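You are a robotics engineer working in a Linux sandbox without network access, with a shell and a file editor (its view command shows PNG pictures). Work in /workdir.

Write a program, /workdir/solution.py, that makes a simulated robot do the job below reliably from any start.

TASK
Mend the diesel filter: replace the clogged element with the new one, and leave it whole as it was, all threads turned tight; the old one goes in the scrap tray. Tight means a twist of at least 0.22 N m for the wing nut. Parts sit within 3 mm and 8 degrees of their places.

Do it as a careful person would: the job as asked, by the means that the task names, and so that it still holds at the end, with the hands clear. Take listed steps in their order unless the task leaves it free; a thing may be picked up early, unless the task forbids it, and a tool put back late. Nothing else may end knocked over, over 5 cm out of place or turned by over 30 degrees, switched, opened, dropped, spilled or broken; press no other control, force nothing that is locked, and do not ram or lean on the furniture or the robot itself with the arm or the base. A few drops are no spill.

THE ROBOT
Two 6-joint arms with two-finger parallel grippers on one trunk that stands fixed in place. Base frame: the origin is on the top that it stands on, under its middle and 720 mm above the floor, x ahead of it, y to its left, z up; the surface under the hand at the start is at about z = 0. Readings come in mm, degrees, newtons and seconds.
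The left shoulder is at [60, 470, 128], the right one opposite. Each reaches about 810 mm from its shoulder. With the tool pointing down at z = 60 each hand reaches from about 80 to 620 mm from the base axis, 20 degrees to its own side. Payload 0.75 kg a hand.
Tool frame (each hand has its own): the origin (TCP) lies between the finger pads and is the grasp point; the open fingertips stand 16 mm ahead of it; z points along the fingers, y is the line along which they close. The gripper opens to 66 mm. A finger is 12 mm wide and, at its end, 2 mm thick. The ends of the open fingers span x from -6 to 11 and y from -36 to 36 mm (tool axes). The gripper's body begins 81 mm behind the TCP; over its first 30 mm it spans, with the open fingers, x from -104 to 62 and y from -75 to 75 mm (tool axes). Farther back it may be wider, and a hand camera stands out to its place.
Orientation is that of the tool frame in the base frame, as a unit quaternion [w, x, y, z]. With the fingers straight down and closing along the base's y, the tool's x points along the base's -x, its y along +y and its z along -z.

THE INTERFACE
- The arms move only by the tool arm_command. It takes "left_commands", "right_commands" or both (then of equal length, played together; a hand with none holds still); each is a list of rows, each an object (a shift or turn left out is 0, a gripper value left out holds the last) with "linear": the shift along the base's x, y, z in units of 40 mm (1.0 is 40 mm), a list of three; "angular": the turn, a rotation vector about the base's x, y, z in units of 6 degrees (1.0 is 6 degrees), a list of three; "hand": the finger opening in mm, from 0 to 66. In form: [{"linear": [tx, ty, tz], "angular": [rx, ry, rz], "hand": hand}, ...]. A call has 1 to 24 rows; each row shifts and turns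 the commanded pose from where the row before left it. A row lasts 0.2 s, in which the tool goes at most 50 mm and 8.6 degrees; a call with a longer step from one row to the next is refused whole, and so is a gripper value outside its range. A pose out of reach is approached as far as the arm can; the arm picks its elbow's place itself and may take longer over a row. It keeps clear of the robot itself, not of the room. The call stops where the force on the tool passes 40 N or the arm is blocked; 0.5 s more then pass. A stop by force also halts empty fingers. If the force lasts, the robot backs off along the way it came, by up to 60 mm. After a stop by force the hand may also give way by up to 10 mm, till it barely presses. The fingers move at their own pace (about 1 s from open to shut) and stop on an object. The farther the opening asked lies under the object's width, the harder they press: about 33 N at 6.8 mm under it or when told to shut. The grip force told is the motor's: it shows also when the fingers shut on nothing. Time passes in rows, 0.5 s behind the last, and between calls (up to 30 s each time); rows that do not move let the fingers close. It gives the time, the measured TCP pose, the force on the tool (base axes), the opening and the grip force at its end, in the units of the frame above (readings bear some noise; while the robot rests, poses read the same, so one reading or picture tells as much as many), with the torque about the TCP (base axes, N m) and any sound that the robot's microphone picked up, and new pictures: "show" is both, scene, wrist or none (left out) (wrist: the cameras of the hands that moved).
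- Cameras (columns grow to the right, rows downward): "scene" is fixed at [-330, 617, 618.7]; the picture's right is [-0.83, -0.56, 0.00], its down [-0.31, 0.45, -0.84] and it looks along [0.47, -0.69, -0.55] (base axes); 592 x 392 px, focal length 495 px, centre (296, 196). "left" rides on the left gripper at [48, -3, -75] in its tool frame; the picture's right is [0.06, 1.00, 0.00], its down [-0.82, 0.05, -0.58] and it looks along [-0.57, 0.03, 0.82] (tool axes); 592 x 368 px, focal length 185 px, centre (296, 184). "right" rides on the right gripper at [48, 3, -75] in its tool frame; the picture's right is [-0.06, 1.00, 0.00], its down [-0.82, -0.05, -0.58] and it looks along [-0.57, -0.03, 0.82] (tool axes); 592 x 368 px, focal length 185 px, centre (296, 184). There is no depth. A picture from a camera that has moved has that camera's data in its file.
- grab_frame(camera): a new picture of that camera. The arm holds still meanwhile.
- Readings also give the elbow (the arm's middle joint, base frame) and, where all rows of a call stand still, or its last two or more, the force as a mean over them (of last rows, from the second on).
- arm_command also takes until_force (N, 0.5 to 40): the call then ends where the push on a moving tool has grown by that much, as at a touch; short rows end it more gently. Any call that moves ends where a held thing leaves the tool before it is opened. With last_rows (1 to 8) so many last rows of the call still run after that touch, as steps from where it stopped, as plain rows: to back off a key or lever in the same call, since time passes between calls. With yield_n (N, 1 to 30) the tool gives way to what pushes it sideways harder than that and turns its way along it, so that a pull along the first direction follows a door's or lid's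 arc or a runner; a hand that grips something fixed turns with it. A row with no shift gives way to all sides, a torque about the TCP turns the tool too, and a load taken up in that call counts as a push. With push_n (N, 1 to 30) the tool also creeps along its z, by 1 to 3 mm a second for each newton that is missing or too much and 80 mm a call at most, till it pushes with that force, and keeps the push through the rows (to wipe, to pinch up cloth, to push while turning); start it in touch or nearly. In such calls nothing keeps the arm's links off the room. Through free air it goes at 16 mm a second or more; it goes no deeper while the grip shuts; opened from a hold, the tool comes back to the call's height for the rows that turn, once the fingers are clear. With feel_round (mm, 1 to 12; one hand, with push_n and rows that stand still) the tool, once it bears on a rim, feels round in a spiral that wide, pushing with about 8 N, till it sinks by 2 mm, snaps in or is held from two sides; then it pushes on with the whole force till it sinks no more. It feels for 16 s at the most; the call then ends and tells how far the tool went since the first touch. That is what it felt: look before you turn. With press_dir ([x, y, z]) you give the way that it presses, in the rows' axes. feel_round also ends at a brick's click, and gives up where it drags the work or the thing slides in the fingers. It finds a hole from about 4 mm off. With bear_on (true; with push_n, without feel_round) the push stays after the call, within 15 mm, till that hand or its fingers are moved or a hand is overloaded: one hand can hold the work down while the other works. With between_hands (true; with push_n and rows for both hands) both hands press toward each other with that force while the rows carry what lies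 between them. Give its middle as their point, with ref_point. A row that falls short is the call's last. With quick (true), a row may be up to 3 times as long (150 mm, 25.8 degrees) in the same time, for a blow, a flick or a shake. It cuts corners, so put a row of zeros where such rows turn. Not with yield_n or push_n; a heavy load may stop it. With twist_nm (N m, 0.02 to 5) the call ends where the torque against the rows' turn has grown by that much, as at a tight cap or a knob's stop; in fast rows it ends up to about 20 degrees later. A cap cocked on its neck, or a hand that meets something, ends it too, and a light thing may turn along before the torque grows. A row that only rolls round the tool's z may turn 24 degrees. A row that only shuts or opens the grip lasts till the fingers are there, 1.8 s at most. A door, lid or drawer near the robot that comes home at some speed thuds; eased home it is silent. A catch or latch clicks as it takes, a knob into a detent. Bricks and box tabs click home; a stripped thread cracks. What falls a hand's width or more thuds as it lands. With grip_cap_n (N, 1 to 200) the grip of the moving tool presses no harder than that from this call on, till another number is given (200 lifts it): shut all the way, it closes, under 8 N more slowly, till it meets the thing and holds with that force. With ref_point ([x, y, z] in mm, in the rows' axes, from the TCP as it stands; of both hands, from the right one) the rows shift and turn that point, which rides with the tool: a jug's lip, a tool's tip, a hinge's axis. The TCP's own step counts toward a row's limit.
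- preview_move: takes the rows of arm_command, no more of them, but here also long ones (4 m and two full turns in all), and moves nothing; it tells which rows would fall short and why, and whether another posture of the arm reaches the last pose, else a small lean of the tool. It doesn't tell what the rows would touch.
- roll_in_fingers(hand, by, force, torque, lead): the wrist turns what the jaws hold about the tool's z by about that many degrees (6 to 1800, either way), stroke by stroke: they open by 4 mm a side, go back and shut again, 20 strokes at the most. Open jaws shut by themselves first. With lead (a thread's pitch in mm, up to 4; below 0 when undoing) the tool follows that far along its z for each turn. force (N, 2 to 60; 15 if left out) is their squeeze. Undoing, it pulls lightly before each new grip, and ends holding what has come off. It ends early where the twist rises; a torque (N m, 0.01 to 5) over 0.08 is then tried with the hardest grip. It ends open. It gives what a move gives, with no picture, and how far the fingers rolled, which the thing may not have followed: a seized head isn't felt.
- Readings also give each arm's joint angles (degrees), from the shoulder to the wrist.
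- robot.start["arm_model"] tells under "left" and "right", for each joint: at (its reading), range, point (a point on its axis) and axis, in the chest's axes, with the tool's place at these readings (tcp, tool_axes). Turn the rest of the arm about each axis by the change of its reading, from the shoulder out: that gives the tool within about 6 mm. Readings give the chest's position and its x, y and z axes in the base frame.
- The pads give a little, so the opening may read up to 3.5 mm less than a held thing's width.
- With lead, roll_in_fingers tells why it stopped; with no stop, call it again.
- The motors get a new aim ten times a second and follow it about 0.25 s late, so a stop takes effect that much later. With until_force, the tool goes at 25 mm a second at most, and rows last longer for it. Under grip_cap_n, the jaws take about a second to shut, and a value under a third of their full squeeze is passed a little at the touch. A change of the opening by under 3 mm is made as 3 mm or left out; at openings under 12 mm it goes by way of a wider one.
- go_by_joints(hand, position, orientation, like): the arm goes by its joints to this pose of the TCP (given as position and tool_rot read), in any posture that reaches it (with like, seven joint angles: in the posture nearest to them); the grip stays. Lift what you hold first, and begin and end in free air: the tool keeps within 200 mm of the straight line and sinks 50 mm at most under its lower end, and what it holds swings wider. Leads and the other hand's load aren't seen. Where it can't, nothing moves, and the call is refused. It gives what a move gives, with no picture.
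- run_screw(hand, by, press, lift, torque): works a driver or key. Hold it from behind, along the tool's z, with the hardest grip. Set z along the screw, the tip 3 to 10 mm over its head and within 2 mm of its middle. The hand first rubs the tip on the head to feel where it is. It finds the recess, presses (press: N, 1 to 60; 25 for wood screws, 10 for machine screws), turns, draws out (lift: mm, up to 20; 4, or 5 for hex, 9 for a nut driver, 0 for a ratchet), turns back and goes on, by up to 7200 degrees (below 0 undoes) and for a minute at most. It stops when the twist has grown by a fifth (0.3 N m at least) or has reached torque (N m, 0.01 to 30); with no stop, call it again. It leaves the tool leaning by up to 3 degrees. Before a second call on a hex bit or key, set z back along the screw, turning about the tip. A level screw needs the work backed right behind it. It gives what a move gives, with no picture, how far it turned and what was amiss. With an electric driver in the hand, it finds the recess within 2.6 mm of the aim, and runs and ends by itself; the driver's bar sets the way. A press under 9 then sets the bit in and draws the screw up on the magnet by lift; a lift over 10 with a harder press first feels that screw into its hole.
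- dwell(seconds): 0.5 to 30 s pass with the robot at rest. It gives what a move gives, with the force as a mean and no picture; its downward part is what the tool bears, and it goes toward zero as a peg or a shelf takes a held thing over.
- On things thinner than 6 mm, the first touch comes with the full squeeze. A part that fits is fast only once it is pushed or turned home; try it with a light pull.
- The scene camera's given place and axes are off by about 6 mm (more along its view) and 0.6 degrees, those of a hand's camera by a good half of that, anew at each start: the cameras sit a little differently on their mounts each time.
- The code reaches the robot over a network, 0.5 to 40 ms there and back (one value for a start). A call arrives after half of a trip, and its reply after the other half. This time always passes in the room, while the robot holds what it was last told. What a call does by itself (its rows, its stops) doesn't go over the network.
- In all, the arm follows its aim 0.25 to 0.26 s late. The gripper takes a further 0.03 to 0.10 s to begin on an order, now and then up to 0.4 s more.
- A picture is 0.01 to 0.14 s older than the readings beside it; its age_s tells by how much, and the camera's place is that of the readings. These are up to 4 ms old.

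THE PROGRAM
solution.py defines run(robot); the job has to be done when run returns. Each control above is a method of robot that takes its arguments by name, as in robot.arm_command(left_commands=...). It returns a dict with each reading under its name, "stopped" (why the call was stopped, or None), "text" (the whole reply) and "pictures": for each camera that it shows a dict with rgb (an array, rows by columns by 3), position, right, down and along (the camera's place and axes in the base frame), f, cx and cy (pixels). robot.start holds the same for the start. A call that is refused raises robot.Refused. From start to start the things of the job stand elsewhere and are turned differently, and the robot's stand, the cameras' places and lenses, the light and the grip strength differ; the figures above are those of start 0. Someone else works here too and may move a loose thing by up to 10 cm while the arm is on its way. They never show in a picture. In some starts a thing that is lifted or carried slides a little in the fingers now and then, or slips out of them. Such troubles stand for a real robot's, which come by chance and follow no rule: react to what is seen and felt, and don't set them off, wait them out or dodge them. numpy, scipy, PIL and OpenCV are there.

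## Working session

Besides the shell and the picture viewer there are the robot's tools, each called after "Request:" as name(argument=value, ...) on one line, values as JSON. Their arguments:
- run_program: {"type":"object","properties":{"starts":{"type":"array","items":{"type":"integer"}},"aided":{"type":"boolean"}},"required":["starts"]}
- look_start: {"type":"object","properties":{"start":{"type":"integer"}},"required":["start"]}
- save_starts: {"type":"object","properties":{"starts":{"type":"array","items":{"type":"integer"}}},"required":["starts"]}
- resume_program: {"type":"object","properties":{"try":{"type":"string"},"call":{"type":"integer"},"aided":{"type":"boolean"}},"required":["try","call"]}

Start 0 reads:
time_s: 0.0
left_position: [296.9, 192.6, 271.6]
left_tool_rot: [-0.004, 0.002, 1.0, 0.006]
left_force: [0.3, 0.7, -1.0]
left_ft_torque: [-0.03, -0.01, -0.02]
left_gripper_width: 66.0
left_gripper_force: 0.1
left_joint angles: [49.5, 2.2, 0.0, 79.0, 0.0, 99.6, 49.3]
left_elbow: [106.1, 416.0, 425.0]
right_position: [282.1, -61.6, 270.0]
right_tool_rot: [-0.004, -0.003, 1.0, -0.007]
right_force: [-0.6, 0.7, -0.1]
right_ft_torque: [0.01, 0.0, 0.0]
right_gripper_width: 66.0
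right_gripper_force: 0.0
right_joint angles: [61.4, 25.9, 0.0, 45.1, 0.1, 110.0, 61.2]
right_elbow: [147.9, -308.1, 372.1]
chest position: [0.1, 0.1, 128.1]
chest axes: [[1.0, -0.0002, 0.0], [0.0002, 1.0, 0.0], [0.0, 0.0, 1.0]]
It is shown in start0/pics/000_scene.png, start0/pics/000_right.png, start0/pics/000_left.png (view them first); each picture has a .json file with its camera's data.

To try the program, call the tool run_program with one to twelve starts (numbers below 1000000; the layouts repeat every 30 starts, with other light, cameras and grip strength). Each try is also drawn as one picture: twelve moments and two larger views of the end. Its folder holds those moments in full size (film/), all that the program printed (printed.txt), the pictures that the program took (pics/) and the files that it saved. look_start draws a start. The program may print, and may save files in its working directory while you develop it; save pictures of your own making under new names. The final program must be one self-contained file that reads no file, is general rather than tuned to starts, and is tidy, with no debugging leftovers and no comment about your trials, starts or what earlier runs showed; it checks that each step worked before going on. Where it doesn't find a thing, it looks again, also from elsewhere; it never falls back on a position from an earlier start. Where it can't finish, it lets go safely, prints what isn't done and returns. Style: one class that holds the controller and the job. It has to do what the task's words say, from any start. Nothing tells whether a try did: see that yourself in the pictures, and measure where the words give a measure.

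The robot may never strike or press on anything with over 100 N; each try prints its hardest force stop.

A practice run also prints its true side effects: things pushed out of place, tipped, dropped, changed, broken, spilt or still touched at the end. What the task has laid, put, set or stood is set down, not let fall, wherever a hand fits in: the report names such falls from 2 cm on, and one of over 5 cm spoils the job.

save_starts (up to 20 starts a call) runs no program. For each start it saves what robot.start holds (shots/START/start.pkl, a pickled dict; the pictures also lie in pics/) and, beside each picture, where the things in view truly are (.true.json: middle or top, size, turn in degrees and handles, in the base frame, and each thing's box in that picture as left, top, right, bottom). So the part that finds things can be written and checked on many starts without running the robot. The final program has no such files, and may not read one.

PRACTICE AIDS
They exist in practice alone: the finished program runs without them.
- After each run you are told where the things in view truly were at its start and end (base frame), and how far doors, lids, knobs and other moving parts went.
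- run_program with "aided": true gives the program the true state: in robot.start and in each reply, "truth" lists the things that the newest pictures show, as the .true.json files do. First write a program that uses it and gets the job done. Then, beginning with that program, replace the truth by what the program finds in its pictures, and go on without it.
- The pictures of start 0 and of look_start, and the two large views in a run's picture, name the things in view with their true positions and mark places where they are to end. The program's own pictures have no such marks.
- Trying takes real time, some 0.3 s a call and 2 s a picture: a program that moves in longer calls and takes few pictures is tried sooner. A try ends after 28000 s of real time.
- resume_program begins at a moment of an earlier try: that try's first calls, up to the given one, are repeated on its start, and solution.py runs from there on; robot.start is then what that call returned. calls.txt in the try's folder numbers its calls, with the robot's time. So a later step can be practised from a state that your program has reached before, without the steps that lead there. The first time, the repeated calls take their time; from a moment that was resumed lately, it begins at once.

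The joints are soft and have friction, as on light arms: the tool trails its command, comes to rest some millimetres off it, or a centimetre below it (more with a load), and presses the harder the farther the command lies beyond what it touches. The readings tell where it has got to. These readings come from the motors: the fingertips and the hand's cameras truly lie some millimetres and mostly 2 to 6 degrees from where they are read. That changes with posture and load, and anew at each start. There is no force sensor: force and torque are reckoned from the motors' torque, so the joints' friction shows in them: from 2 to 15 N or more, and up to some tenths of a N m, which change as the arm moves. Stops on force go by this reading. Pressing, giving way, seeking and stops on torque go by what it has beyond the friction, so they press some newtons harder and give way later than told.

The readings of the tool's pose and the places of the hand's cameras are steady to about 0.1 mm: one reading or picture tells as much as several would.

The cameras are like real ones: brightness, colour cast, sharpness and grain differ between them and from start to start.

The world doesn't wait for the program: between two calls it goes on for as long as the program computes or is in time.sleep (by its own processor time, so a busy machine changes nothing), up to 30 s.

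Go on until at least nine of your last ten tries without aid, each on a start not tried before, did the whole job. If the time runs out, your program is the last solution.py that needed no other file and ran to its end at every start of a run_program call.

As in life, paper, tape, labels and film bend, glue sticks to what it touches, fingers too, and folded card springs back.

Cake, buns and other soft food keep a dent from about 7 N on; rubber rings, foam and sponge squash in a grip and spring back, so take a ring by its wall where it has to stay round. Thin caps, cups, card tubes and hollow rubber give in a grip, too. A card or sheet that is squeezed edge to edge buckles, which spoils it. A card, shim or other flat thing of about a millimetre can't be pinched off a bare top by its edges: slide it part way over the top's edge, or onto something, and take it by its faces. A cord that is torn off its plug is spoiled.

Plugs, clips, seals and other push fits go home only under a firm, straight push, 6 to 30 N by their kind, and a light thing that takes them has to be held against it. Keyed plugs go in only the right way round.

```bash
cd /workdir; ls -laR . | head -50; cat start0/pics/*.json; nproc; free -g; python3 -c "import cv2, scipy, numpy; print(cv2.__version__, scipy.__version__, numpy.__version__)"
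```

```text
.:
total 16
drwxr-xr-x  4 agent agent 4096 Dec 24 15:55 .
drwxr-xr-x 22 root  root  4096 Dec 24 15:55 ..
drwxr-xr-x  2 agent agent 4096 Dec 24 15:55 pics
drwxr-xr-x  3 agent agent 4096 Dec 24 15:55 start0

./pics:
total 8
drwxr-xr-x 2 agent agent 4096 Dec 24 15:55 .
drwxr-xr-x 4 agent agent 4096 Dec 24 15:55 ..

./start0:
total 12
drwxr-xr-x 3 agent agent 4096 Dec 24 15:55 .
drwxr-xr-x 4 agent agent 4096 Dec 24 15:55 ..
drwxr-xr-x 2 agent agent 4096 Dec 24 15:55 pics

./start0/pics:
total 1052
drwxr-xr-x 2 agent agent   4096 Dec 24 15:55 .
drwxr-xr-x 3 agent agent   4096 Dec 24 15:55 ..
-rw-r--r-- 1 agent agent    195 Jan  1  1970 000_left.json
-rw-r--r-- 1 agent agent 329484 Jan  1  1970 000_left.png
-rw-r--r-- 1 agent agent    196 Jan  1  1970 000_right.json
-rw-r--r-- 1 agent agent 322023 Jan  1  1970 000_right.png
-rw-r--r-- 1 agent agent    197 Jan  1  1970 000_scene.json
-rw-r--r-- 1 agent agent 397593 Jan  1  1970 000_scene.png
{"position": [249.2, 189.4, 345.7], "right": [-0.0574, 0.9982, 0.0119], "down": [0.8214, 0.0403, 0.5689], "along": [0.5674, 0.0424, -0.8223], "f": 185.4, "cx": 296.0, "cy": 184.0, "age_s": 0.043}{"position": [234.1, -57.7, 344.7], "right": [0.0545, 0.9984, -0.0144], "down": [0.8215, -0.0366, 0.569], "along": [0.5677, -0.0429, -0.8221], "f": 185.4, "cx": 296.0, "cy": 184.0, "age_s": 0.037}{"position": [-330.0, 617.0, 618.7], "right": [-0.8293, -0.5588, 0.0], "down": [-0.3055, 0.4534, -0.8373], "along": [0.4679, -0.6944, -0.5467], "f": 495.2, "cx": 296.0, "cy": 196.0, "age_s": 0.031}2
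               total        used        free      shared  buff/cache   available
Mem:               3           0           3           0           0           3
Swap:              0           0           0
4.12.0 1.16.1 2.3.5
```

View /workdir/start0/pics/000_scene.png

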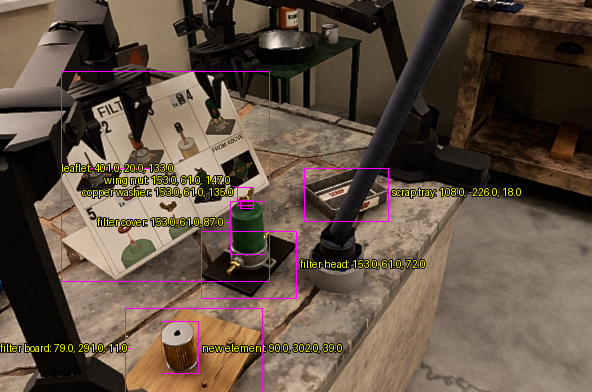

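View /workdir/start0/pics/000_right.png

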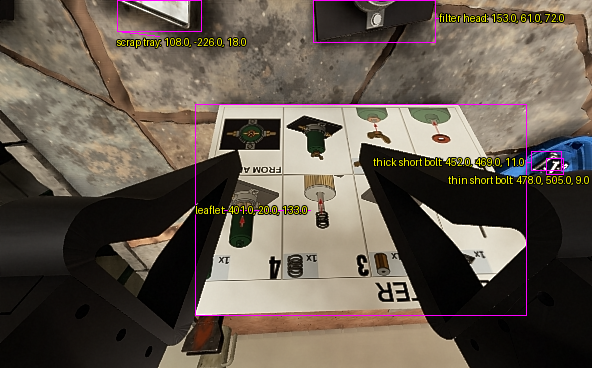

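View /workdir/start0/pics/000_left.png

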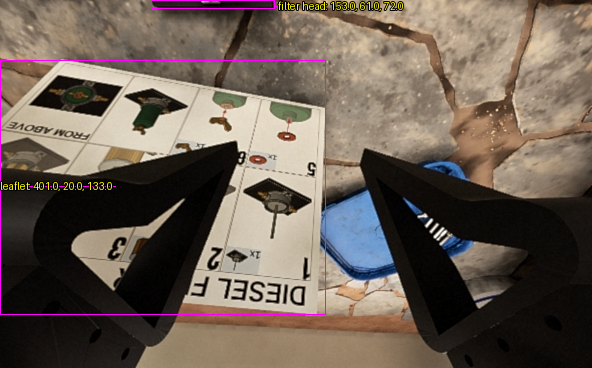

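Request:
save_starts(starts=[0,1,2,3,4,5,6,7,8,9,10,11,12,13,14,15,16,17,18,19])

```text
shots/0: start.pkl, pics/000_scene.true.json, pics/000_right.true.json, pics/000_left.true.json
shots/1: start.pkl, pics/000_scene.true.json, pics/000_right.true.json, pics/000_left.true.json
shots/2: start.pkl, pics/000_scene.true.json, pics/000_right.true.json, pics/000_left.true.json
shots/3: start.pkl, pics/000_scene.true.json, pics/000_right.true.json, pics/000_left.true.json
shots/4: start.pkl, pics/000_scene.true.json, pics/000_right.true.json, pics/000_left.true.json
shots/5: start.pkl, pics/000_scene.true.json, pics/000_right.true.json, pics/000_left.true.json
shots/6: start.pkl, pics/000_scene.true.json, pics/000_right.true.json, pics/000_left.true.json
shots/7: start.pkl, pics/000_scene.true.json, pics/000_right.true.json, pics/000_left.true.json
shots/8: start.pkl, pics/000_scene.true.json, pics/000_right.true.json, pics/000_left.true.json
shots/9: start.pkl, pics/000_scene.true.json, pics/000_right.true.json, pics/000_left.true.json
shots/10: start.pkl, pics/000_scene.true.json, pics/000_right.true.json, pics/000_left.true.json
shots/11: start.pkl, pics/000_scene.true.json, pics/000_right.true.json, pics/000_left.true.json
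shots/12: start.pkl, pics/000_scene.true.json, pics/000_right.true.json, pics/000_left.true.json
shots/13: start.pkl, pics/000_scene.true.json, pics/000_right.true.json, pics/000_left.true.json
shots/14: start.pkl, pics/000_scene.true.json, pics/000_right.true.json, pics/000_left.true.json
shots/15: start.pkl, pics/000_scene.true.json, pics/000_right.true.json, pics/000_left.true.json
shots/16: start.pkl, pics/000_scene.true.json, pics/000_right.true.json, pics/000_left.true.json
shots/17: start.pkl, pics/000_scene.true.json, pics/000_right.true.json, pics/000_left.true.json
shots/18: start.pkl, pics/000_scene.true.json, pics/000_right.true.json, pics/000_left.true.json
shots/19: start.pkl, pics/000_scene.true.json, pics/000_right.true.json, pics/000_left.true.json
```

Request:
save_starts(starts=[20,21,22,23,24,25,26,27,28,29])

```text
shots/20: start.pkl, pics/000_scene.true.json, pics/000_right.true.json, pics/000_left.true.json
shots/21: start.pkl, pics/000_scene.true.json, pics/000_right.true.json, pics/000_left.true.json
shots/22: start.pkl, pics/000_scene.true.json, pics/000_right.true.json, pics/000_left.true.json
shots/23: start.pkl, pics/000_scene.true.json, pics/000_right.true.json, pics/000_left.true.json
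shots/24: start.pkl, pics/000_scene.true.json, pics/000_right.true.json, pics/000_left.true.json
shots/25: start.pkl, pics/000_scene.true.json, pics/000_right.true.json, pics/000_left.true.json
shots/26: start.pkl, pics/000_scene.true.json, pics/000_right.true.json, pics/000_left.true.json
shots/27: start.pkl, pics/000_scene.true.json, pics/000_right.true.json, pics/000_left.true.json
shots/28: start.pkl, pics/000_scene.true.json, pics/000_right.true.json, pics/000_left.true.json
shots/29: start.pkl, pics/000_scene.true.json, pics/000_right.true.json, pics/000_left.true.json
```

```bash
cd /workdir; ls -R shots/0; cat shots/0/pics/000_scene.true.json; echo; python3 -c "
import pickle
s=pickle.load(open('shots/0/start.pkl','rb'))
for k,v in s.items():
    if k=='pictures':
        for c,p in v.items(): print(c,{a:(b if a!='rgb' else b.shape) for a,b in p.items()})
    else: print(k,':',v)
"
```

```text
shots/0:
pics
start.pkl

shots/0/pics:
000_left.json
000_left.png
000_left.true.json
000_right.json
000_right.png
000_right.true.json
000_scene.json
000_scene.png
000_scene.true.json
{"time_s": 0.0, "things": [{"name": "filter head", "centre": [153.0, 61.0, 72.0], "size": [160.0, 110.0, 143.0], "yaw": -85.0, "tilt": 0, "foot_top_z": [0.0, 143.0], "box": [201, 231, 296, 298]}, {"name": "new element", "centre": [90.0, 302.0, 39.0], "size": [46.0, 44.0, 60.0], "yaw": -43.0, "tilt": 0, "foot_top_z": [9.0, 69.0], "box": [161, 321, 198, 373]}, {"name": "filter cover", "centre": [153.0, 61.0, 87.0], "size": [58.0, 58.0, 94.0], "yaw": -85.0, "tilt": 0, "foot_top_z": [40.0, 134.0], "box": [230, 201, 265, 254]}, {"name": "copper washer", "centre": [153.0, 61.0, 135.0], "size": [24.0, 24.0, 3.0], "yaw": -85.0, "tilt": 0, "foot_top_z": [134.0, 137.0], "box": [240, 200, 253, 208]}, {"name":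 "wing nut", "centre": [153.0, 61.0, 147.0], "size": [45.0, 16.0, 21.0], "yaw": -85.0, "tilt": 0, "foot_top_z": [137.0, 158.0], "box": [237, 187, 253, 205]}, {"name": "leaflet", "centre": [401.0, 20.0, 133.0], "size": [420.0, 193.0, 265.0], "yaw": -95.0, "tilt": 0, "foot_top_z": [0.0, 265.0], "box": [61, 71, 269, 281]}, {"name": "scrap tray", "centre": [108.0, -226.0, 18.0], "size": [150.0, 120.0, 35.0], "yaw": -114.0, "tilt": 0, "foot_top_z": [0.0, 35.0], "box": [304, 168, 388, 221]}, {"name": "filter board", "centre": [79.0, 291.0, 11.0], "size": [170.0, 150.0, 22.0], "yaw": -77.0, "tilt": 0, "foot_top_z": [0.0, 22.0], "box": [125, 308, 262, 392]}, {"name": "thick short bolt", "centre": [452.0, 469.0, 11.0], "size": [20.0, 17.0, 42.0], "yaw": 67.0, "tilt": 96, "foot_top_z": [0.0, 22.0]}, {"name": "thin short bolt", "centre": [478.0, 505.0, 9.0], "size": [15.0, 13.0, 55.0], "yaw": 105.0, "tilt": 93, "foot_top_z": [1.0, 17.0]}]}
stopped : None
text : time_s: 0.0
left_position: [296.9, 192.6, 271.6]
left_tool_rot: [-0.004, 0.002, 1.0, 0.006]
left_force: [0.3, 0.7, -1.0]
left_ft_torque: [-0.03, -0.01, -0.02]
left_gripper_width: 66.0
left_gripper_force: 0.1
left_joint angles: [49.5, 2.2, 0.0, 79.0, 0.0, 99.6, 49.3]
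left_elbow: [106.1, 416.0, 425.0]
right_position: [282.1, -61.6, 270.0]
right_tool_rot: [-0.004, -0.003, 1.0, -0.007]
right_force: [-0.6, 0.7, -0.1]
right_ft_torque: [0.01, 0.0, 0.0]
right_gripper_width: 66.0
right_gripper_force: 0.0
right_joint angles: [61.4, 25.9, 0.0, 45.1, 0.1, 110.0, 61.2]
right_elbow: [147.9, -308.1, 372.1]
chest position: [0.1, 0.1, 128.1]
chest axes: [[1.0, -0.0002, 0.0], [0.0002, 1.0, 0.0], [0.0, 0.0, 1.0]]
time_s : 0.0
left_position : [296.9, 192.6, 271.6]
left_tool_rot : [-0.004, 0.002, 1.0, 0.006]
left_force : [0.3, 0.7, -1.0]
left_ft_torque : [-0.03, -0.01, -0.02]
left_gripper_width : 66.0
left_gripper_force : 0.1
left_joint angles : [49.5, 2.2, 0.0, 79.0, 0.0, 99.6, 49.3]
left_elbow : [106.1, 416.0, 425.0]
right_position : [282.1, -61.6, 270.0]
right_tool_rot : [-0.004, -0.003, 1.0, -0.007]
right_force : [-0.6, 0.7, -0.1]
right_ft_torque : [0.01, 0.0, 0.0]
right_gripper_width : 66.0
right_gripper_force : 0.0
right_joint angles : [61.4, 25.9, 0.0, 45.1, 0.1, 110.0, 61.2]
right_elbow : [147.9, -308.1, 372.1]
chest position : [0.1, 0.1, 128.1]
chest axes : [[1.0, -0.0002, 0.0], [0.0002, 1.0, 0.0], [0.0, 0.0, 1.0]]
scene {'position': array([-330. ,  617. ,  618.7]), 'right': array([-0.8293, -0.5588,  0.    ]), 'down': array([-0.3055,  0.4534, -0.8373]), 'along': array([ 0.4679, -0.6944, -0.5467]), 'f': 495.2, 'cx': 296.0, 'cy': 196.0, 'age_s': 0.031, 'rgb': (392, 592, 3)}
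right {'position': array([234.1, -57.7, 344.7]), 'right': array([ 0.0545,  0.9984, -0.0144]), 'down': array([ 0.8215, -0.0366,  0.569 ]), 'along': array([ 0.5677, -0.0429, -0.8221]), 'f': 185.4, 'cx': 296.0, 'cy': 184.0, 'age_s': 0.037, 'rgb': (368, 592, 3)}
left {'position': array([249.2, 189.4, 345.7]), 'right': array([-0.0574,  0.9982,  0.0119]), 'down': array([0.8214, 0.0403, 0.5689]), 'along': array([ 0.5674,  0.0424, -0.8223]), 'f': 185.4, 'cx': 296.0, 'cy': 184.0, 'age_s': 0.043, 'rgb': (368, 592, 3)}
arm_model : {'left': {'at': [49.54, 2.23, 0.0, 78.97, -0.04, 99.63, 49.31], 'range': [[-175.0, 175.0], [-104.0, 70.0], [0.0, 0.0], [2.0, 178.0], [-175.0, 175.0], [-105.0, 126.0], [-175.0, 175.0]], 'point': [[60.0, 470.0, -48.0], [60.0, 470.0, 0.0], [60.0, 470.0, 0.0], [106.2, 415.8, 297.5], [234.4, 265.4, 328.1], [298.6, 190.2, 343.4], [297.6, 191.5, 238.6]], 'axis': [[0.0, 0.0, -1.0], [0.7609, 0.6489, 0.0], [0.0, 0.0, 0.0], [0.7609, 0.6489, 0.0], [-0.6412, 0.752, -0.153], [0.7608, 0.6489, 0.0007], [0.0089, -0.0116, 0.9999]], 'slides': [False, False, False, False, False, False, False], 'tcp': [296.9, 192.6, 143.7], 'tool_axes': [[-1.0, 0.0032, 0.0081], [0.0032, 0.9999, 0.0116], [-0.0081, 0.0116, -0.9999]]}, 'right': {'at': [61.45, 25.88, 0.0, 45.09, 0.08, 109.97, 61.16], 'range': [[-175.0, 175.0], [-104.0, 70.0], [0.0, 0.0], [2.0, 178.0], [-175.0, 175.0], [-105.0, 126.0], [-175.0, 175.0]], 'point': [[60.0, -470.0, -48.0], [60.0, -470.0, 0.0], [60.0, -470.0, 0.0], [148.2, -307.9, 243.9], [238.6, -141.8, 309.1], [283.8, -58.8, 341.7], [282.8, -60.2, 237.0]], 'axis': [[0.0, 0.0, 1.0], [-0.8784, 0.478, 0.0], [0.0, 0.0, 0.0], [-0.8784, 0.478, 0.0], [0.4519, 0.8304, 0.3259], [-0.8786, 0.4776, 0.0013], [-0.009, -0.0139, -0.9999]], 'slides': [False, False, False, False, False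, False, False], 'tcp': [282.0, -61.6, 142.0], 'tool_axes': [[-1.0, -0.0047, 0.0083], [-0.0048, 0.9999, -0.0139], [-0.0082, -0.0139, -0.9999]]}}
```

```bash
cd /workdir; python3 -c "
import pickle,json,glob
for i in range(30):
    T={}
    for f in glob.glob(f'shots/{i}/pics/*.true.json'):
        for t in json.load(open(f))['things']: T[t['name']]=t
    s=pickle.load(open(f'shots/{i}/start.pkl','rb'))
    print(i, 'L',s['left_position'],'R',s['right_position'],'cam',s['pictures']['scene']['position'],s['pictures']['scene']['along'],s['pictures']['scene']['f'],s['pictures']['left']['f'], s['chest position'])
    for n in T:
        t=T[n]
        if n in ('copper washer',): continue
        print('    ',n,t['centre'],t['size'],t['yaw'],t['foot_top_z'])
" > /tmp/all.txt; head -120 /tmp/all.txt
python3 -c "
from PIL import Image
for k in range(0,30,6):
    W=Image.new('RGB',(592*3,392*2))
    for j in range(6):
        W.paste(Image.open(f'shots/{k+j}/pics/000_scene.png'),((j%3)*592,(j//3)*392))
    W.save(f'/tmp/m{k}.png')
"
```

```text
0 L [296.9, 192.6, 271.6] R [282.1, -61.6, 270.0] cam [-330.   617.   618.7] [ 0.4679 -0.6944 -0.5467] 495.2 185.4 [0.1, 0.1, 128.1]
     filter head [153.0, 61.0, 72.0] [160.0, 110.0, 143.0] -85.0 [0.0, 143.0]
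     new element [90.0, 302.0, 39.0] [46.0, 44.0, 60.0] -43.0 [9.0, 69.0]
     filter cover [153.0, 61.0, 87.0] [58.0, 58.0, 94.0] -85.0 [40.0, 134.0]
     wing nut [153.0, 61.0, 147.0] [45.0, 16.0, 21.0] -85.0 [137.0, 158.0]
     leaflet [401.0, 20.0, 133.0] [420.0, 193.0, 265.0] -95.0 [0.0, 265.0]
     scrap tray [108.0, -226.0, 18.0] [150.0, 120.0, 35.0] -114.0 [0.0, 35.0]
     filter board [79.0, 291.0, 11.0] [170.0, 150.0, 22.0] -77.0 [0.0, 22.0]
     thick short bolt [452.0, 469.0, 11.0] [20.0, 17.0, 42.0] 67.0 [0.0, 22.0]
     thin short bolt [478.0, 505.0, 9.0] [15.0, 13.0, 55.0] 105.0 [1.0, 17.0]
1 L [396.5, 469.7, 265.2] R [409.9, -402.3, 270.8] cam [-388.5 -603.7 1237.8] [ 0.4337  0.4445 -0.7838] 538.5 185.4 [0.0, -0.0, 128.0]
     filter head [221.0, -49.0, 72.0] [160.0, 110.0, 143.0] -93.0 [0.0, 143.0]
     new element [86.0, 207.0, 39.0] [46.0, 44.0, 60.0] 1.0 [9.0, 69.0]
     filter cover [221.0, -49.0, 87.0] [58.0, 58.0, 94.0] -93.0 [40.0, 134.0]
     wing nut [221.0, -49.0, 147.0] [45.0, 16.0, 21.0] -93.0 [137.0, 158.0]Traceback (most recent call last):
  File "<string>", line 12, in <module>
    print('    ',n,t['centre'],t['size'],t['yaw'],t['foot_top_z'])
                   ~^^^^^^^^^^
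KeyError: 'centre'
```

View /tmp/m0.png

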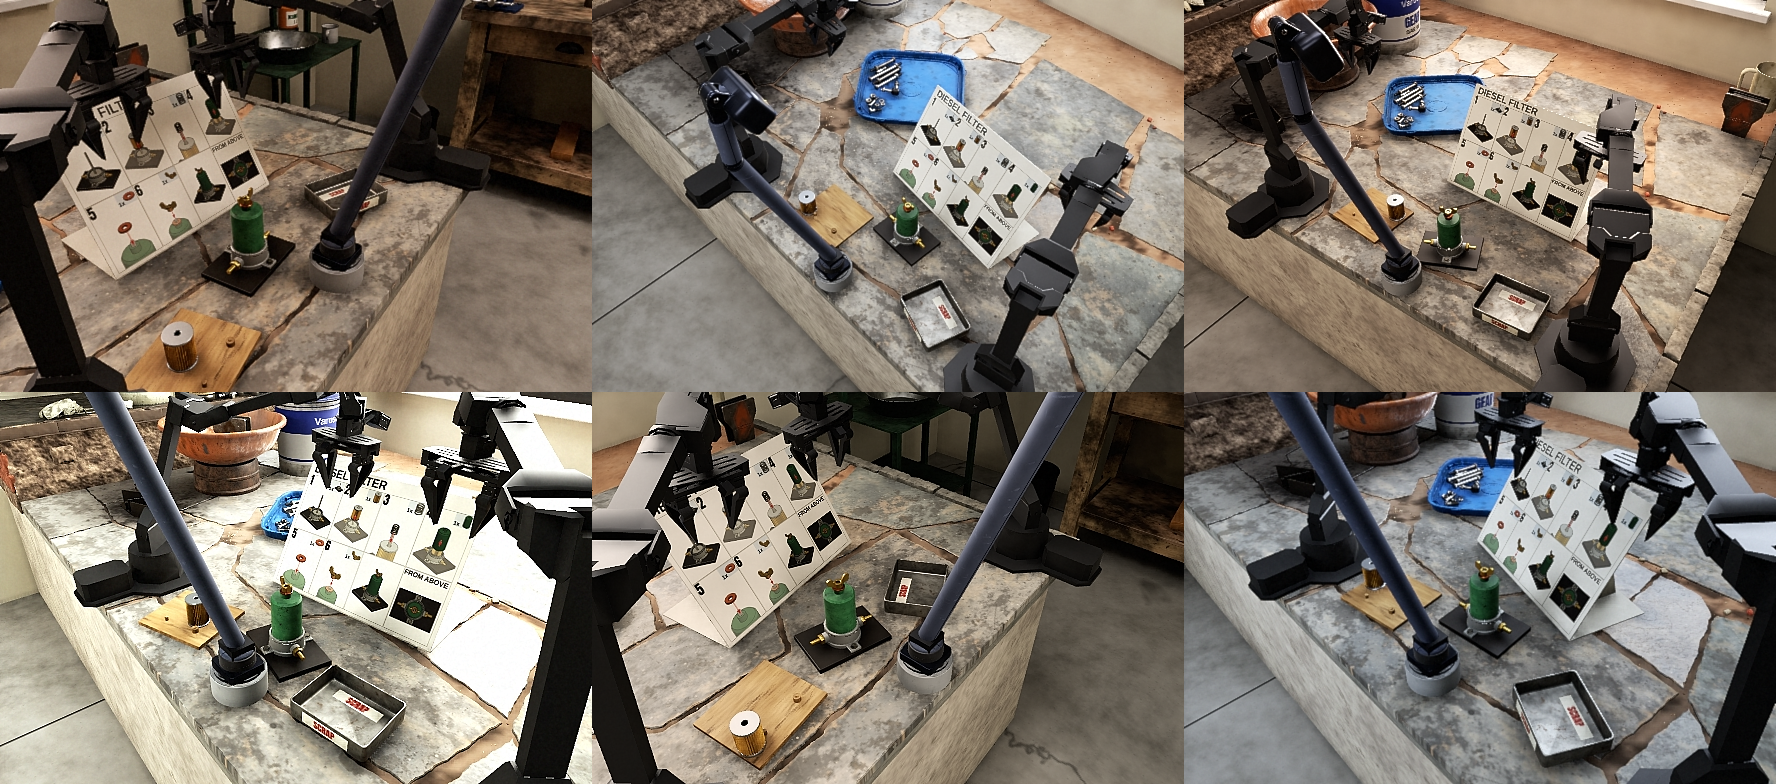

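```bash
cd /workdir; python3 -c "
import pickle,json,glob
for i in range(30):
    T={}
    for f in glob.glob(f'shots/{i}/pics/*.true.json'):
        for t in json.load(open(f))['things']: T[t['name']]=t
    s=pickle.load(open(f'shots/{i}/start.pkl','rb'))
    print(i, 'L',s['left_position'],'R',s['right_position'],'cam',s['pictures']['scene']['position'],s['pictures']['scene']['f'],s['pictures']['left']['f'], s['chest position'], s['arm_model']['left']['point'][1])
    o=[]
    for n in ['filter head','new element','filter board','scrap tray','leaflet','wing nut']:
        t=T.get(n)
        if t is None: o.append(n+' ?'); continue
        c=t.get('centre',t.get('top'))
        o.append('%s %s y%d'%(n.split()[-1],[int(v) for v in c],t['yaw']))
    print('    ',' | '.join(o), [n for n in T if n not in ['filter head','new element','filter board','scrap tray','leaflet','wing nut','filter cover','copper washer','thick short bolt','thin short bolt']])
"; python3 -c "
import json
for t in json.load(open('/workdir/shots/1/pics/000_scene.true.json'))['things']: print(t)"
```

```text
0 L [296.9, 192.6, 271.6] R [282.1, -61.6, 270.0] cam [-330.   617.   618.7] 495.2 185.4 [0.1, 0.1, 128.1] [60.0, 470.0, 0.0]
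     head [153, 61, 72] y-85 | element [90, 302, 39] y-43 | board [79, 291, 11] y-77 | tray [108, -226, 18] y-114 | leaflet [401, 20, 133] y-95 | nut [153, 61, 147] y-85 []
1 L [396.5, 469.7, 265.2] R [409.9, -402.3, 270.8] cam [-388.5 -603.7 1237.8] 538.5 185.4 [0.0, -0.0, 128.0] [60.0, 470.0, 0.0]
     head [221, -49, 72] y-93 | element [86, 207, 39] y1 | filter board ? | scrap tray ? | leaflet ? | nut [221, -49, 147] y-93 ['scrap', 'big nut', 'ball stud', 'bolt nut', 'pebble', 'ball joint', 'long bright bolt', 'longer dark bolt', 'longest bolt', 'shoulder pin']
2 L [396.5, 469.9, 265.9] R [306.1, -347.3, 272.2] cam [-589.1 -638.4 1046.1] 538.5 185.4 [0.0, -0.1, 128.2] [60.0, 470.0, 0.0]
     head [142, -41, 72] y-65 | element [159, 156, 39] y49 | filter board ? | tray [77, -271, 18] y-84 | leaflet [452, -77, 133] y-91 | nut [142, -41, 147] y-65 ['scrap', 'big nut', 'ball stud', 'bolt nut', 'ball joint', 'long bright bolt', 'longer dark bolt', 'longest bolt']
3 L [333.5, 114.4, 270.6] R [310.3, -169.0, 293.0] cam [-302.8 -554.   583.5] 470.9 185.4 [-0.1, 0.0, 128.0] [60.0, 470.0, 0.0]
     head [129, 31, 72] y-101 | element [34, 212, 39] y145 | board [34, 242, 11] y-70 | tray [99, -169, 18] y-80 | leaflet [395, 74, 133] y-80 | nut [129, 31, 147] y-101 ['scrap', 'pebble']
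4 L [314.6, 160.8, 270.8] R [334.7, -110.8, 270.1] cam [-323.7  503.6  696.5] 490.7 185.4 [0.1, 0.2, 128.0] [60.0, 470.0, 0.0]
     head [175, 33, 72] y-106 | element [119, 301, 39] y-39 | board [163, 244, 11] y-83 | tray [146, -172, 18] y-62 | leaflet [453, -1, 133] y-81 | nut [175, 33, 147] y-106 ['scrap']
5 L [324.4, 139.0, 270.7] R [308.0, -172.8, 271.3] cam [-358.  -507.7  679.2] 481.2 185.4 [0.0, 0.0, 128.0] [60.0, 470.0, 0.0]
     head [160, 31, 72] y-85 | element [74, 301, 39] y161 | board [78, 244, 11] y-82 | tray [86, -226, 18] y-118 | leaflet [406, 53, 133] y-107 | nut [160, 31, 147] y-85 ['scrap', 'pebble', 'tile chip']
6 L [303.4, 180.9, 291.3] R [336.4, -107.3, 270.6] cam [379.8 938.7 946.4] 538.5 185.4 [0.2, 0.1, 128.0] [60.0, 470.0, 0.0]
     head [152, -21, 72] y115 | element [142, -188, 39] y42 | board [152, -241, 11] y71 | tray [163, 220, 18] y127 | leaflet ? | nut [152, -21, 147] y115 ['scrap']
7 L [284.8, 43.3, 270.5] R [295.9, -192.9, 272.0] cam [-491.8  795.9  877.2] 538.5 185.4 [0.2, 0.1, 127.9] [60.0, 470.0, 0.0]
     head [172, 12, 72] y-107 | element [55, 292, 39] y161 | board [87, 282, 11] y-91 | tray [102, -222, 18] y-89 | leaflet [376, 77, 133] y-86 | nut [172, 12, 147] y-107 ['pebble']
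8 L [281.3, 63.3, 270.1] R [301.1, -185.1, 271.4] cam [-546.3 -772.2  825.7] 538.5 185.4 [-0.1, -0.1, 128.0] [60.0, 470.0, 0.0]
     head [156, 9, 72] y-68 | element [114, 279, 39] y32 | board [59, 291, 11] y-92 | tray [104, -199, 18] y-117 | leaflet [391, 69, 133] y-94 | nut [156, 9, 147] y-68 ['scrap', 'pebble']
9 L [396.3, 469.6, 265.6] R [293.3, -334.7, 271.9] cam [-93.2 537.6 961.7] 538.5 185.4 [0.1, 0.2, 128.0] [60.0, 470.0, 0.0]
     head [153, -38, 72] y-100 | element [123, 205, 39] y-105 | filter board ? | tray [146, -255, 18] y-126 | leaflet ? | nut [153, -38, 147] y-100 ['scrap', 'big nut', 'ball stud', 'bolt nut', 'ball joint', 'long bright bolt', 'longer dark bolt', 'longest bolt']
10 L [284.2, 49.3, 269.3] R [337.4, -246.3, 272.0] cam [-253.6 -557.1  707.9] 484.0 185.4 [0.0, 0.0, 128.1] [60.0, 470.0, 0.0]
     head [231, -34, 72] y-106 | element [76, 189, 39] y159 | board [112, 179, 11] y-91 | tray [53, -192, 18] y-81 | leaflet [471, -47, 133] y-94 | nut [231, -34, 147] y-106 ['scrap']
11 L [286.9, 30.1, 269.4] R [288.9, -203.2, 271.9] cam [ -78.7 -469.6  851.4] 538.5 185.4 [-0.2, 0.1, 128.0] [60.0, 470.0, 0.0]
     head [183, -7, 72] y-128 | element [85, 219, 39] y37 | board [134, 218, 11] y-107 | tray [134, -229, 18] y-92 | leaflet [423, -28, 133] y-89 | nut [183, -7, 147] y-128 ['scrap', 'pebble']
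12 L [268.1, 106.9, 300.0] R [319.6, -149.9, 270.5] cam [356.8 476.7 820.9] 504.5 185.4 [0.1, -0.1, 128.1] [60.0, 470.0, 0.0]
     head [153, -33, 72] y112 | new element ? | board [179, -266, 11] y95 | tray [191, 182, 18] y66 | leaflet ? | nut [153, -33, 147] y112 ['scrap']
13 L [311.2, 166.0, 271.1] R [274.4, -88.5, 291.5] cam [ 475.4  132.9 1319.8] 538.5 185.4 [-0.0, 0.1, 128.0] [60.0, 470.0, 0.0]
     head [185, -17, 72] y90 | element [146, -275, 39] y-157 | board [157, -248, 11] y75 | tray [186, 160, 18] y90 | leaflet ? | nut [185, -17, 147] y90 ['scrap']
14 L [397.1, 470.4, 289.5] R [302.0, -182.8, 295.8] cam [-152.7  698.2  820.3] 496.1 185.4 [0.0, 0.0, 128.1] [60.0, 470.0, 0.0]
     head [202, -1, 72] y-137 | element [146, 219, 39] y19 | filter board ? | tray [127, -266, 18] y-73 | leaflet [473, -74, 133] y-102 | nut [202, -1, 147] y-137 ['scrap', 'big nut', 'ball stud', 'bolt nut', 'ball joint', 'long bright bolt', 'longer dark bolt']
15 L [277.1, 79.7, 270.5] R [332.6, -253.6, 271.6] cam [-253.9  390.7  798.5] 535.2 185.4 [0.0, -0.0, 128.1] [60.0, 470.0, 0.0]
     head [236, 0, 72] y-81 | element [138, 183, 39] y-130 | board [96, 215, 11] y-74 | tray [115, -196, 18] y-69 | leaflet [467, -82, 133] y-79 | nut [236, 0, 147] y-81 ['scrap']
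16 L [337.7, 103.0, 269.9] R [292.6, -197.7, 271.7] cam [-242.6 -487.7  751.3] 487.1 185.4 [-0.1, 0.0, 128.0] [60.0, 470.0, 0.0]
     head [129, 14, 72] y-101 | element [92, 222, 39] y-74 | board [28, 265, 11] y-72 | tray [45, -200, 18] y-83 | leaflet [374, -16, 133] y-96 | nut [129, 14, 147] y-101 ['scrap']
17 L [337.9, 101.9, 269.8] R [322.8, -143.3, 270.7] cam [ -92.4 -427.6  847.9] 497.4 185.4 [-0.1, -0.0, 128.0] [60.0, 470.0, 0.0]
     head [145, 26, 72] y-109 | element [64, 277, 39] y27 | board [92, 254, 11] y-116 | tray [108, -186, 18] y-108 | leaflet [453, 85, 133] y-81 | nut [145, 26, 147] y-109 ['scrap', 'pebble']
18 L [303.6, 181.1, 271.0] R [276.5, -82.0, 270.2] cam [ 317.    13.5 1032.1] 376.8 185.4 [-0.1, 0.1, 127.9] [60.0, 470.0, 0.0]
     head [202, -20, 72] y84 | element [133, -241, 39] y57 | board [133, -279, 11] y70 | tray [168, 187, 18] y91 | leaflet ? | nut [202, -20, 147] y84 ['scrap']
19 L [309.0, 370.9, 349.2] R [300.6, -469.8, 324.9] cam [ 417.5 -716.3 1261.6] 538.5 185.4 [0.1, 0.2, 128.0] [60.0, 470.0, 0.0]
     head [138, 31, 72] y93 | element [75, -175, 39] y9 | filter board ? | tray [118, 240, 18] y105 | leaflet ? | nut [138, 31, 147] y93 ['scrap']
20 L [396.6, 470.9, 265.9] R [378.1, -357.2, 271.7] cam [-413.5 -533.2  719.6] 499.9 185.4 [-0.0, -0.0, 128.1] [60.0, 470.0, 0.0]
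     head [166, -21, 72] y-98 | element [131, 179, 39] y25 | filter board ? | scrap tray ? | leaflet ? | nut [166, -21, 147] y-98 ['scrap', 'big nut', 'ball stud', 'bolt nut', 'ball joint', 'long bright bolt', 'longer dark bolt', 'longest bolt']
21 L [278.1, 76.8, 270.1] R [298.6, -188.7, 271.4] cam [-485.9 -406.2 1116.7] 538.5 185.4 [-0.2, -0.0, 127.9] [60.0, 470.0, 0.0]
     head [203, 4, 72] y-108 | element [141, 252, 39] y-127 | board [112, 225, 11] y-127 | tray [115, -232, 18] y-67 | leaflet [472, 13, 133] y-101 | nut [203, 4, 147] y-108 ['scrap']
22 L [396.7, 469.5, 267.3] R [339.3, -243.8, 271.3] cam [-278.2  652.9  845.3] 461.0 185.4 [-0.3, -0.0, 128.0] [60.0, 470.0, 0.0]
     head [227, -22, 72] y-107 | element [166, 200, 39] y68 | filter board ? | scrap tray ? | leaflet [437, -70, 133] y-89 | nut [227, -22, 147] y-107 ['big nut', 'ball stud', 'bolt nut', 'ball joint', 'long bright bolt', 'longer dark bolt', 'longest bolt']
23 L [281.9, 58.7, 269.9] R [291.1, -201.1, 303.4] cam [-379.1  235.   889.9] 520.4 185.4 [-0.1, 0.3, 128.1] [60.0, 470.0, 0.0]
     head [139, 21, 72] y-100 | element [84, 275, 39] y-147 | board [35, 266, 11] y-90 | tray [51, -216, 18] y-88 | leaflet [403, -21, 133] y-73 | nut [139, 21, 147] y-100 ['scrap']
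24 L [366.0, 425.0, 271.7] R [300.7, -470.3, 324.8] cam [ 732.6 -567.6  702.6] 538.5 185.4 [-0.0, -0.0, 128.1] [60.0, 470.0, 0.0]
     head [130, 11, 72] y83 | element [59, -196, 39] y-54 | board [100, -224, 11] y102 | tray [128, 239, 18] y122 | leaflet ? | nut [130, 11, 147] y83 ['scrap']
25 L [268.1, 108.0, 303.0] R [309.8, -168.3, 271.5] cam [ 271.1  134.8 1002.9] 393.6 185.4 [-0.1, -0.0, 128.0] [60.0, 470.0, 0.0]
     head [167, -54, 72] y95 | element [138, -226, 39] y24 | board [137, -286, 11] y84 | tray [117, 226, 18] y58 | leaflet ? | nut [167, -54, 147] y95 ['scrap']
26 L [285.3, 44.6, 269.9] R [367.8, -344.3, 272.4] cam [-210.1 -563.1  836.2] 495.7 185.4 [0.2, -0.1, 127.9] [60.0, 470.0, 0.0]
     head [239, -35, 72] y-81 | element [177, 244, 39] y76 | board [117, 230, 11] y-90 | tray [51, -249, 18] y-109 | leaflet [458, -79, 133] y-93 | nut [239, -35, 147] y-81 ['scrap', 'pebble', 'tile chip']
27 L [339.7, 243.7, 271.5] R [284.7, -49.4, 270.0] cam [ 624.9  559.6 1172.1] 538.5 185.4 [-0.1, 0.1, 127.9] [60.0, 470.0, 0.0]
     head [161, -10, 72] y124 | element [159, -197, 39] y157 | board [130, -243, 11] y64 | tray [110, 223, 18] y117 | leaflet ? | nut [161, -10, 147] y124 ['scrap']
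28 L [300.3, 469.9, 313.4] R [281.2, -214.2, 317.1] cam [-416.  -467.1  775. ] 448.7 185.4 [-0.1, 0.0, 128.1] [60.0, 470.0, 0.0]
     head [188, -16, 72] y-85 | element [40, 265, 39] y52 | filter board ? | tray [12, -203, 18] y-81 | leaflet [402, 84, 133] y-86 | nut [188, -16, 147] y-85 ['scrap', 'big nut', 'ball stud', 'ball joint', 'long bright bolt', 'longer dark bolt', 'parts tray', 'longest bolt']
29 L [334.5, 494.6, 272.1] R [300.6, -470.0, 325.2] cam [ 399.8  821.5 1230. ] 538.5 185.4 [-0.1, -0.1, 128.2] [60.0, 470.0, 0.0]
     head [135, 33, 72] y99 | element [123, -259, 39] y-158 | filter board ? | tray [136, 253, 18] y61 | leaflet ? | nut [135, 33, 147] y99 []
{'name': 'filter head', 'centre': [221.0, -49.0, 72.0], 'size': [160.0, 110.0, 143.0], 'yaw': -93.0, 'tilt': 0, 'foot_top_z': [0.0, 143.0], 'box': [281, 205, 349, 267]}
{'name': 'new element', 'centre': [86.0, 207.0, 39.0], 'size': [46.0, 44.0, 60.0], 'yaw': 1.0, 'tilt': 0, 'foot_top_z': [9.0, 69.0], 'box': [206, 190, 225, 216]}
{'name': 'filter cover', 'centre': [221.0, -49.0, 87.0], 'size': [58.0, 58.0, 94.0], 'yaw': -93.0, 'tilt': 0, 'foot_top_z': [40.0, 134.0], 'box': [304, 202, 327, 237]}
{'name': 'wing nut', 'centre': [221.0, -49.0, 147.0], 'size': [45.0, 16.0, 21.0], 'yaw': -93.0, 'tilt': 0, 'foot_top_z': [137.0, 158.0], 'box': [310, 197, 322, 210]}
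{'name': 'scrap', 'top': [98.0, -265.0, 4.0], 'size': [144.0, 114.0], 'yaw': -109.0}
{'name': 'big nut', 'centre': [519.0, 421.0, 9.0], 'size': [22.0, 19.0, 10.0], 'yaw': -70.0, 'tilt': 0, 'foot_top_z': [4.0, 14.0]}
{'name': 'thick short bolt', 'centre': [502.0, 369.0, 11.0], 'size': [20.0, 17.0, 42.0], 'yaw': 67.0, 'tilt': 96, 'foot_top_z': [0.0, 22.0], 'box': [277, 108, 290, 114]}
{'name': 'thin short bolt', 'centre': [528.0, 405.0, 9.0], 'size': [15.0, 13.0, 55.0], 'yaw': 105.0, 'tilt': 93, 'foot_top_z': [1.0, 17.0], 'box': [276, 97, 287, 108]}
{'name': 'ball stud', 'centre': [594.0, 412.0, 16.0], 'moves': 'turns', 'axis': [0.08, 0.05, 1.0], 'pivot': [612.0, 383.0, 16.0], 'now': -0.0, 'shut_open': [0.0, 22.0], 'box': [289, 88, 300, 93]}
{'name': 'bolt nut', 'centre': [611.0, 470.0, 12.0], 'size': [20.0, 17.0, 8.0], 'yaw': -94.0, 'tilt': 90, 'foot_top_z': [4.0, 21.0]}
{'name': 'pebble', 'centre': [611.0, -397.0, 4.0], 'size': [18.0, 12.0, 9.0], 'yaw': -13.0, 'tilt': 0, 'foot_top_z': [0.0, 9.0]}
{'name': 'ball joint', 'centre': [630.0, 397.0, 14.0], 'size': [28.0, 71.0, 24.0], 'yaw': 122.0, 'tilt': 5, 'foot_top_z': [-1.0, 29.0], 'box': [299, 81, 308, 96]}
{'name': 'long bright bolt', 'centre': [638.0, 444.0, 13.0], 'size': [20.0, 17.0, 118.0], 'yaw': 86.0, 'tilt': 90, 'foot_top_z': [4.0, 21.0], 'box': [282, 73, 310, 90]}
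{'name': 'longer dark bolt', 'centre': [649.0, 467.0, 13.0], 'size': [20.0, 17.0, 126.0], 'yaw': -94.0, 'tilt': 90, 'foot_top_z': [4.0, 21.0], 'box': [280, 67, 310, 85]}
{'name': 'longest bolt', 'centre': [665.0, 488.0, 12.0], 'size': [20.0, 17.0, 146.0], 'yaw': 85.0, 'tilt': 90, 'foot_top_z': [4.0, 21.0], 'box': [276, 62, 310, 83]}
{'name': 'shoulder pin', 'centre': [669.0, 506.0, 9.0], 'size': [11.0, 10.0, 58.0], 'yaw': 84.0, 'tilt': 90, 'foot_top_z': [4.0, 14.0], 'box': [284, 65, 298, 74]}
```

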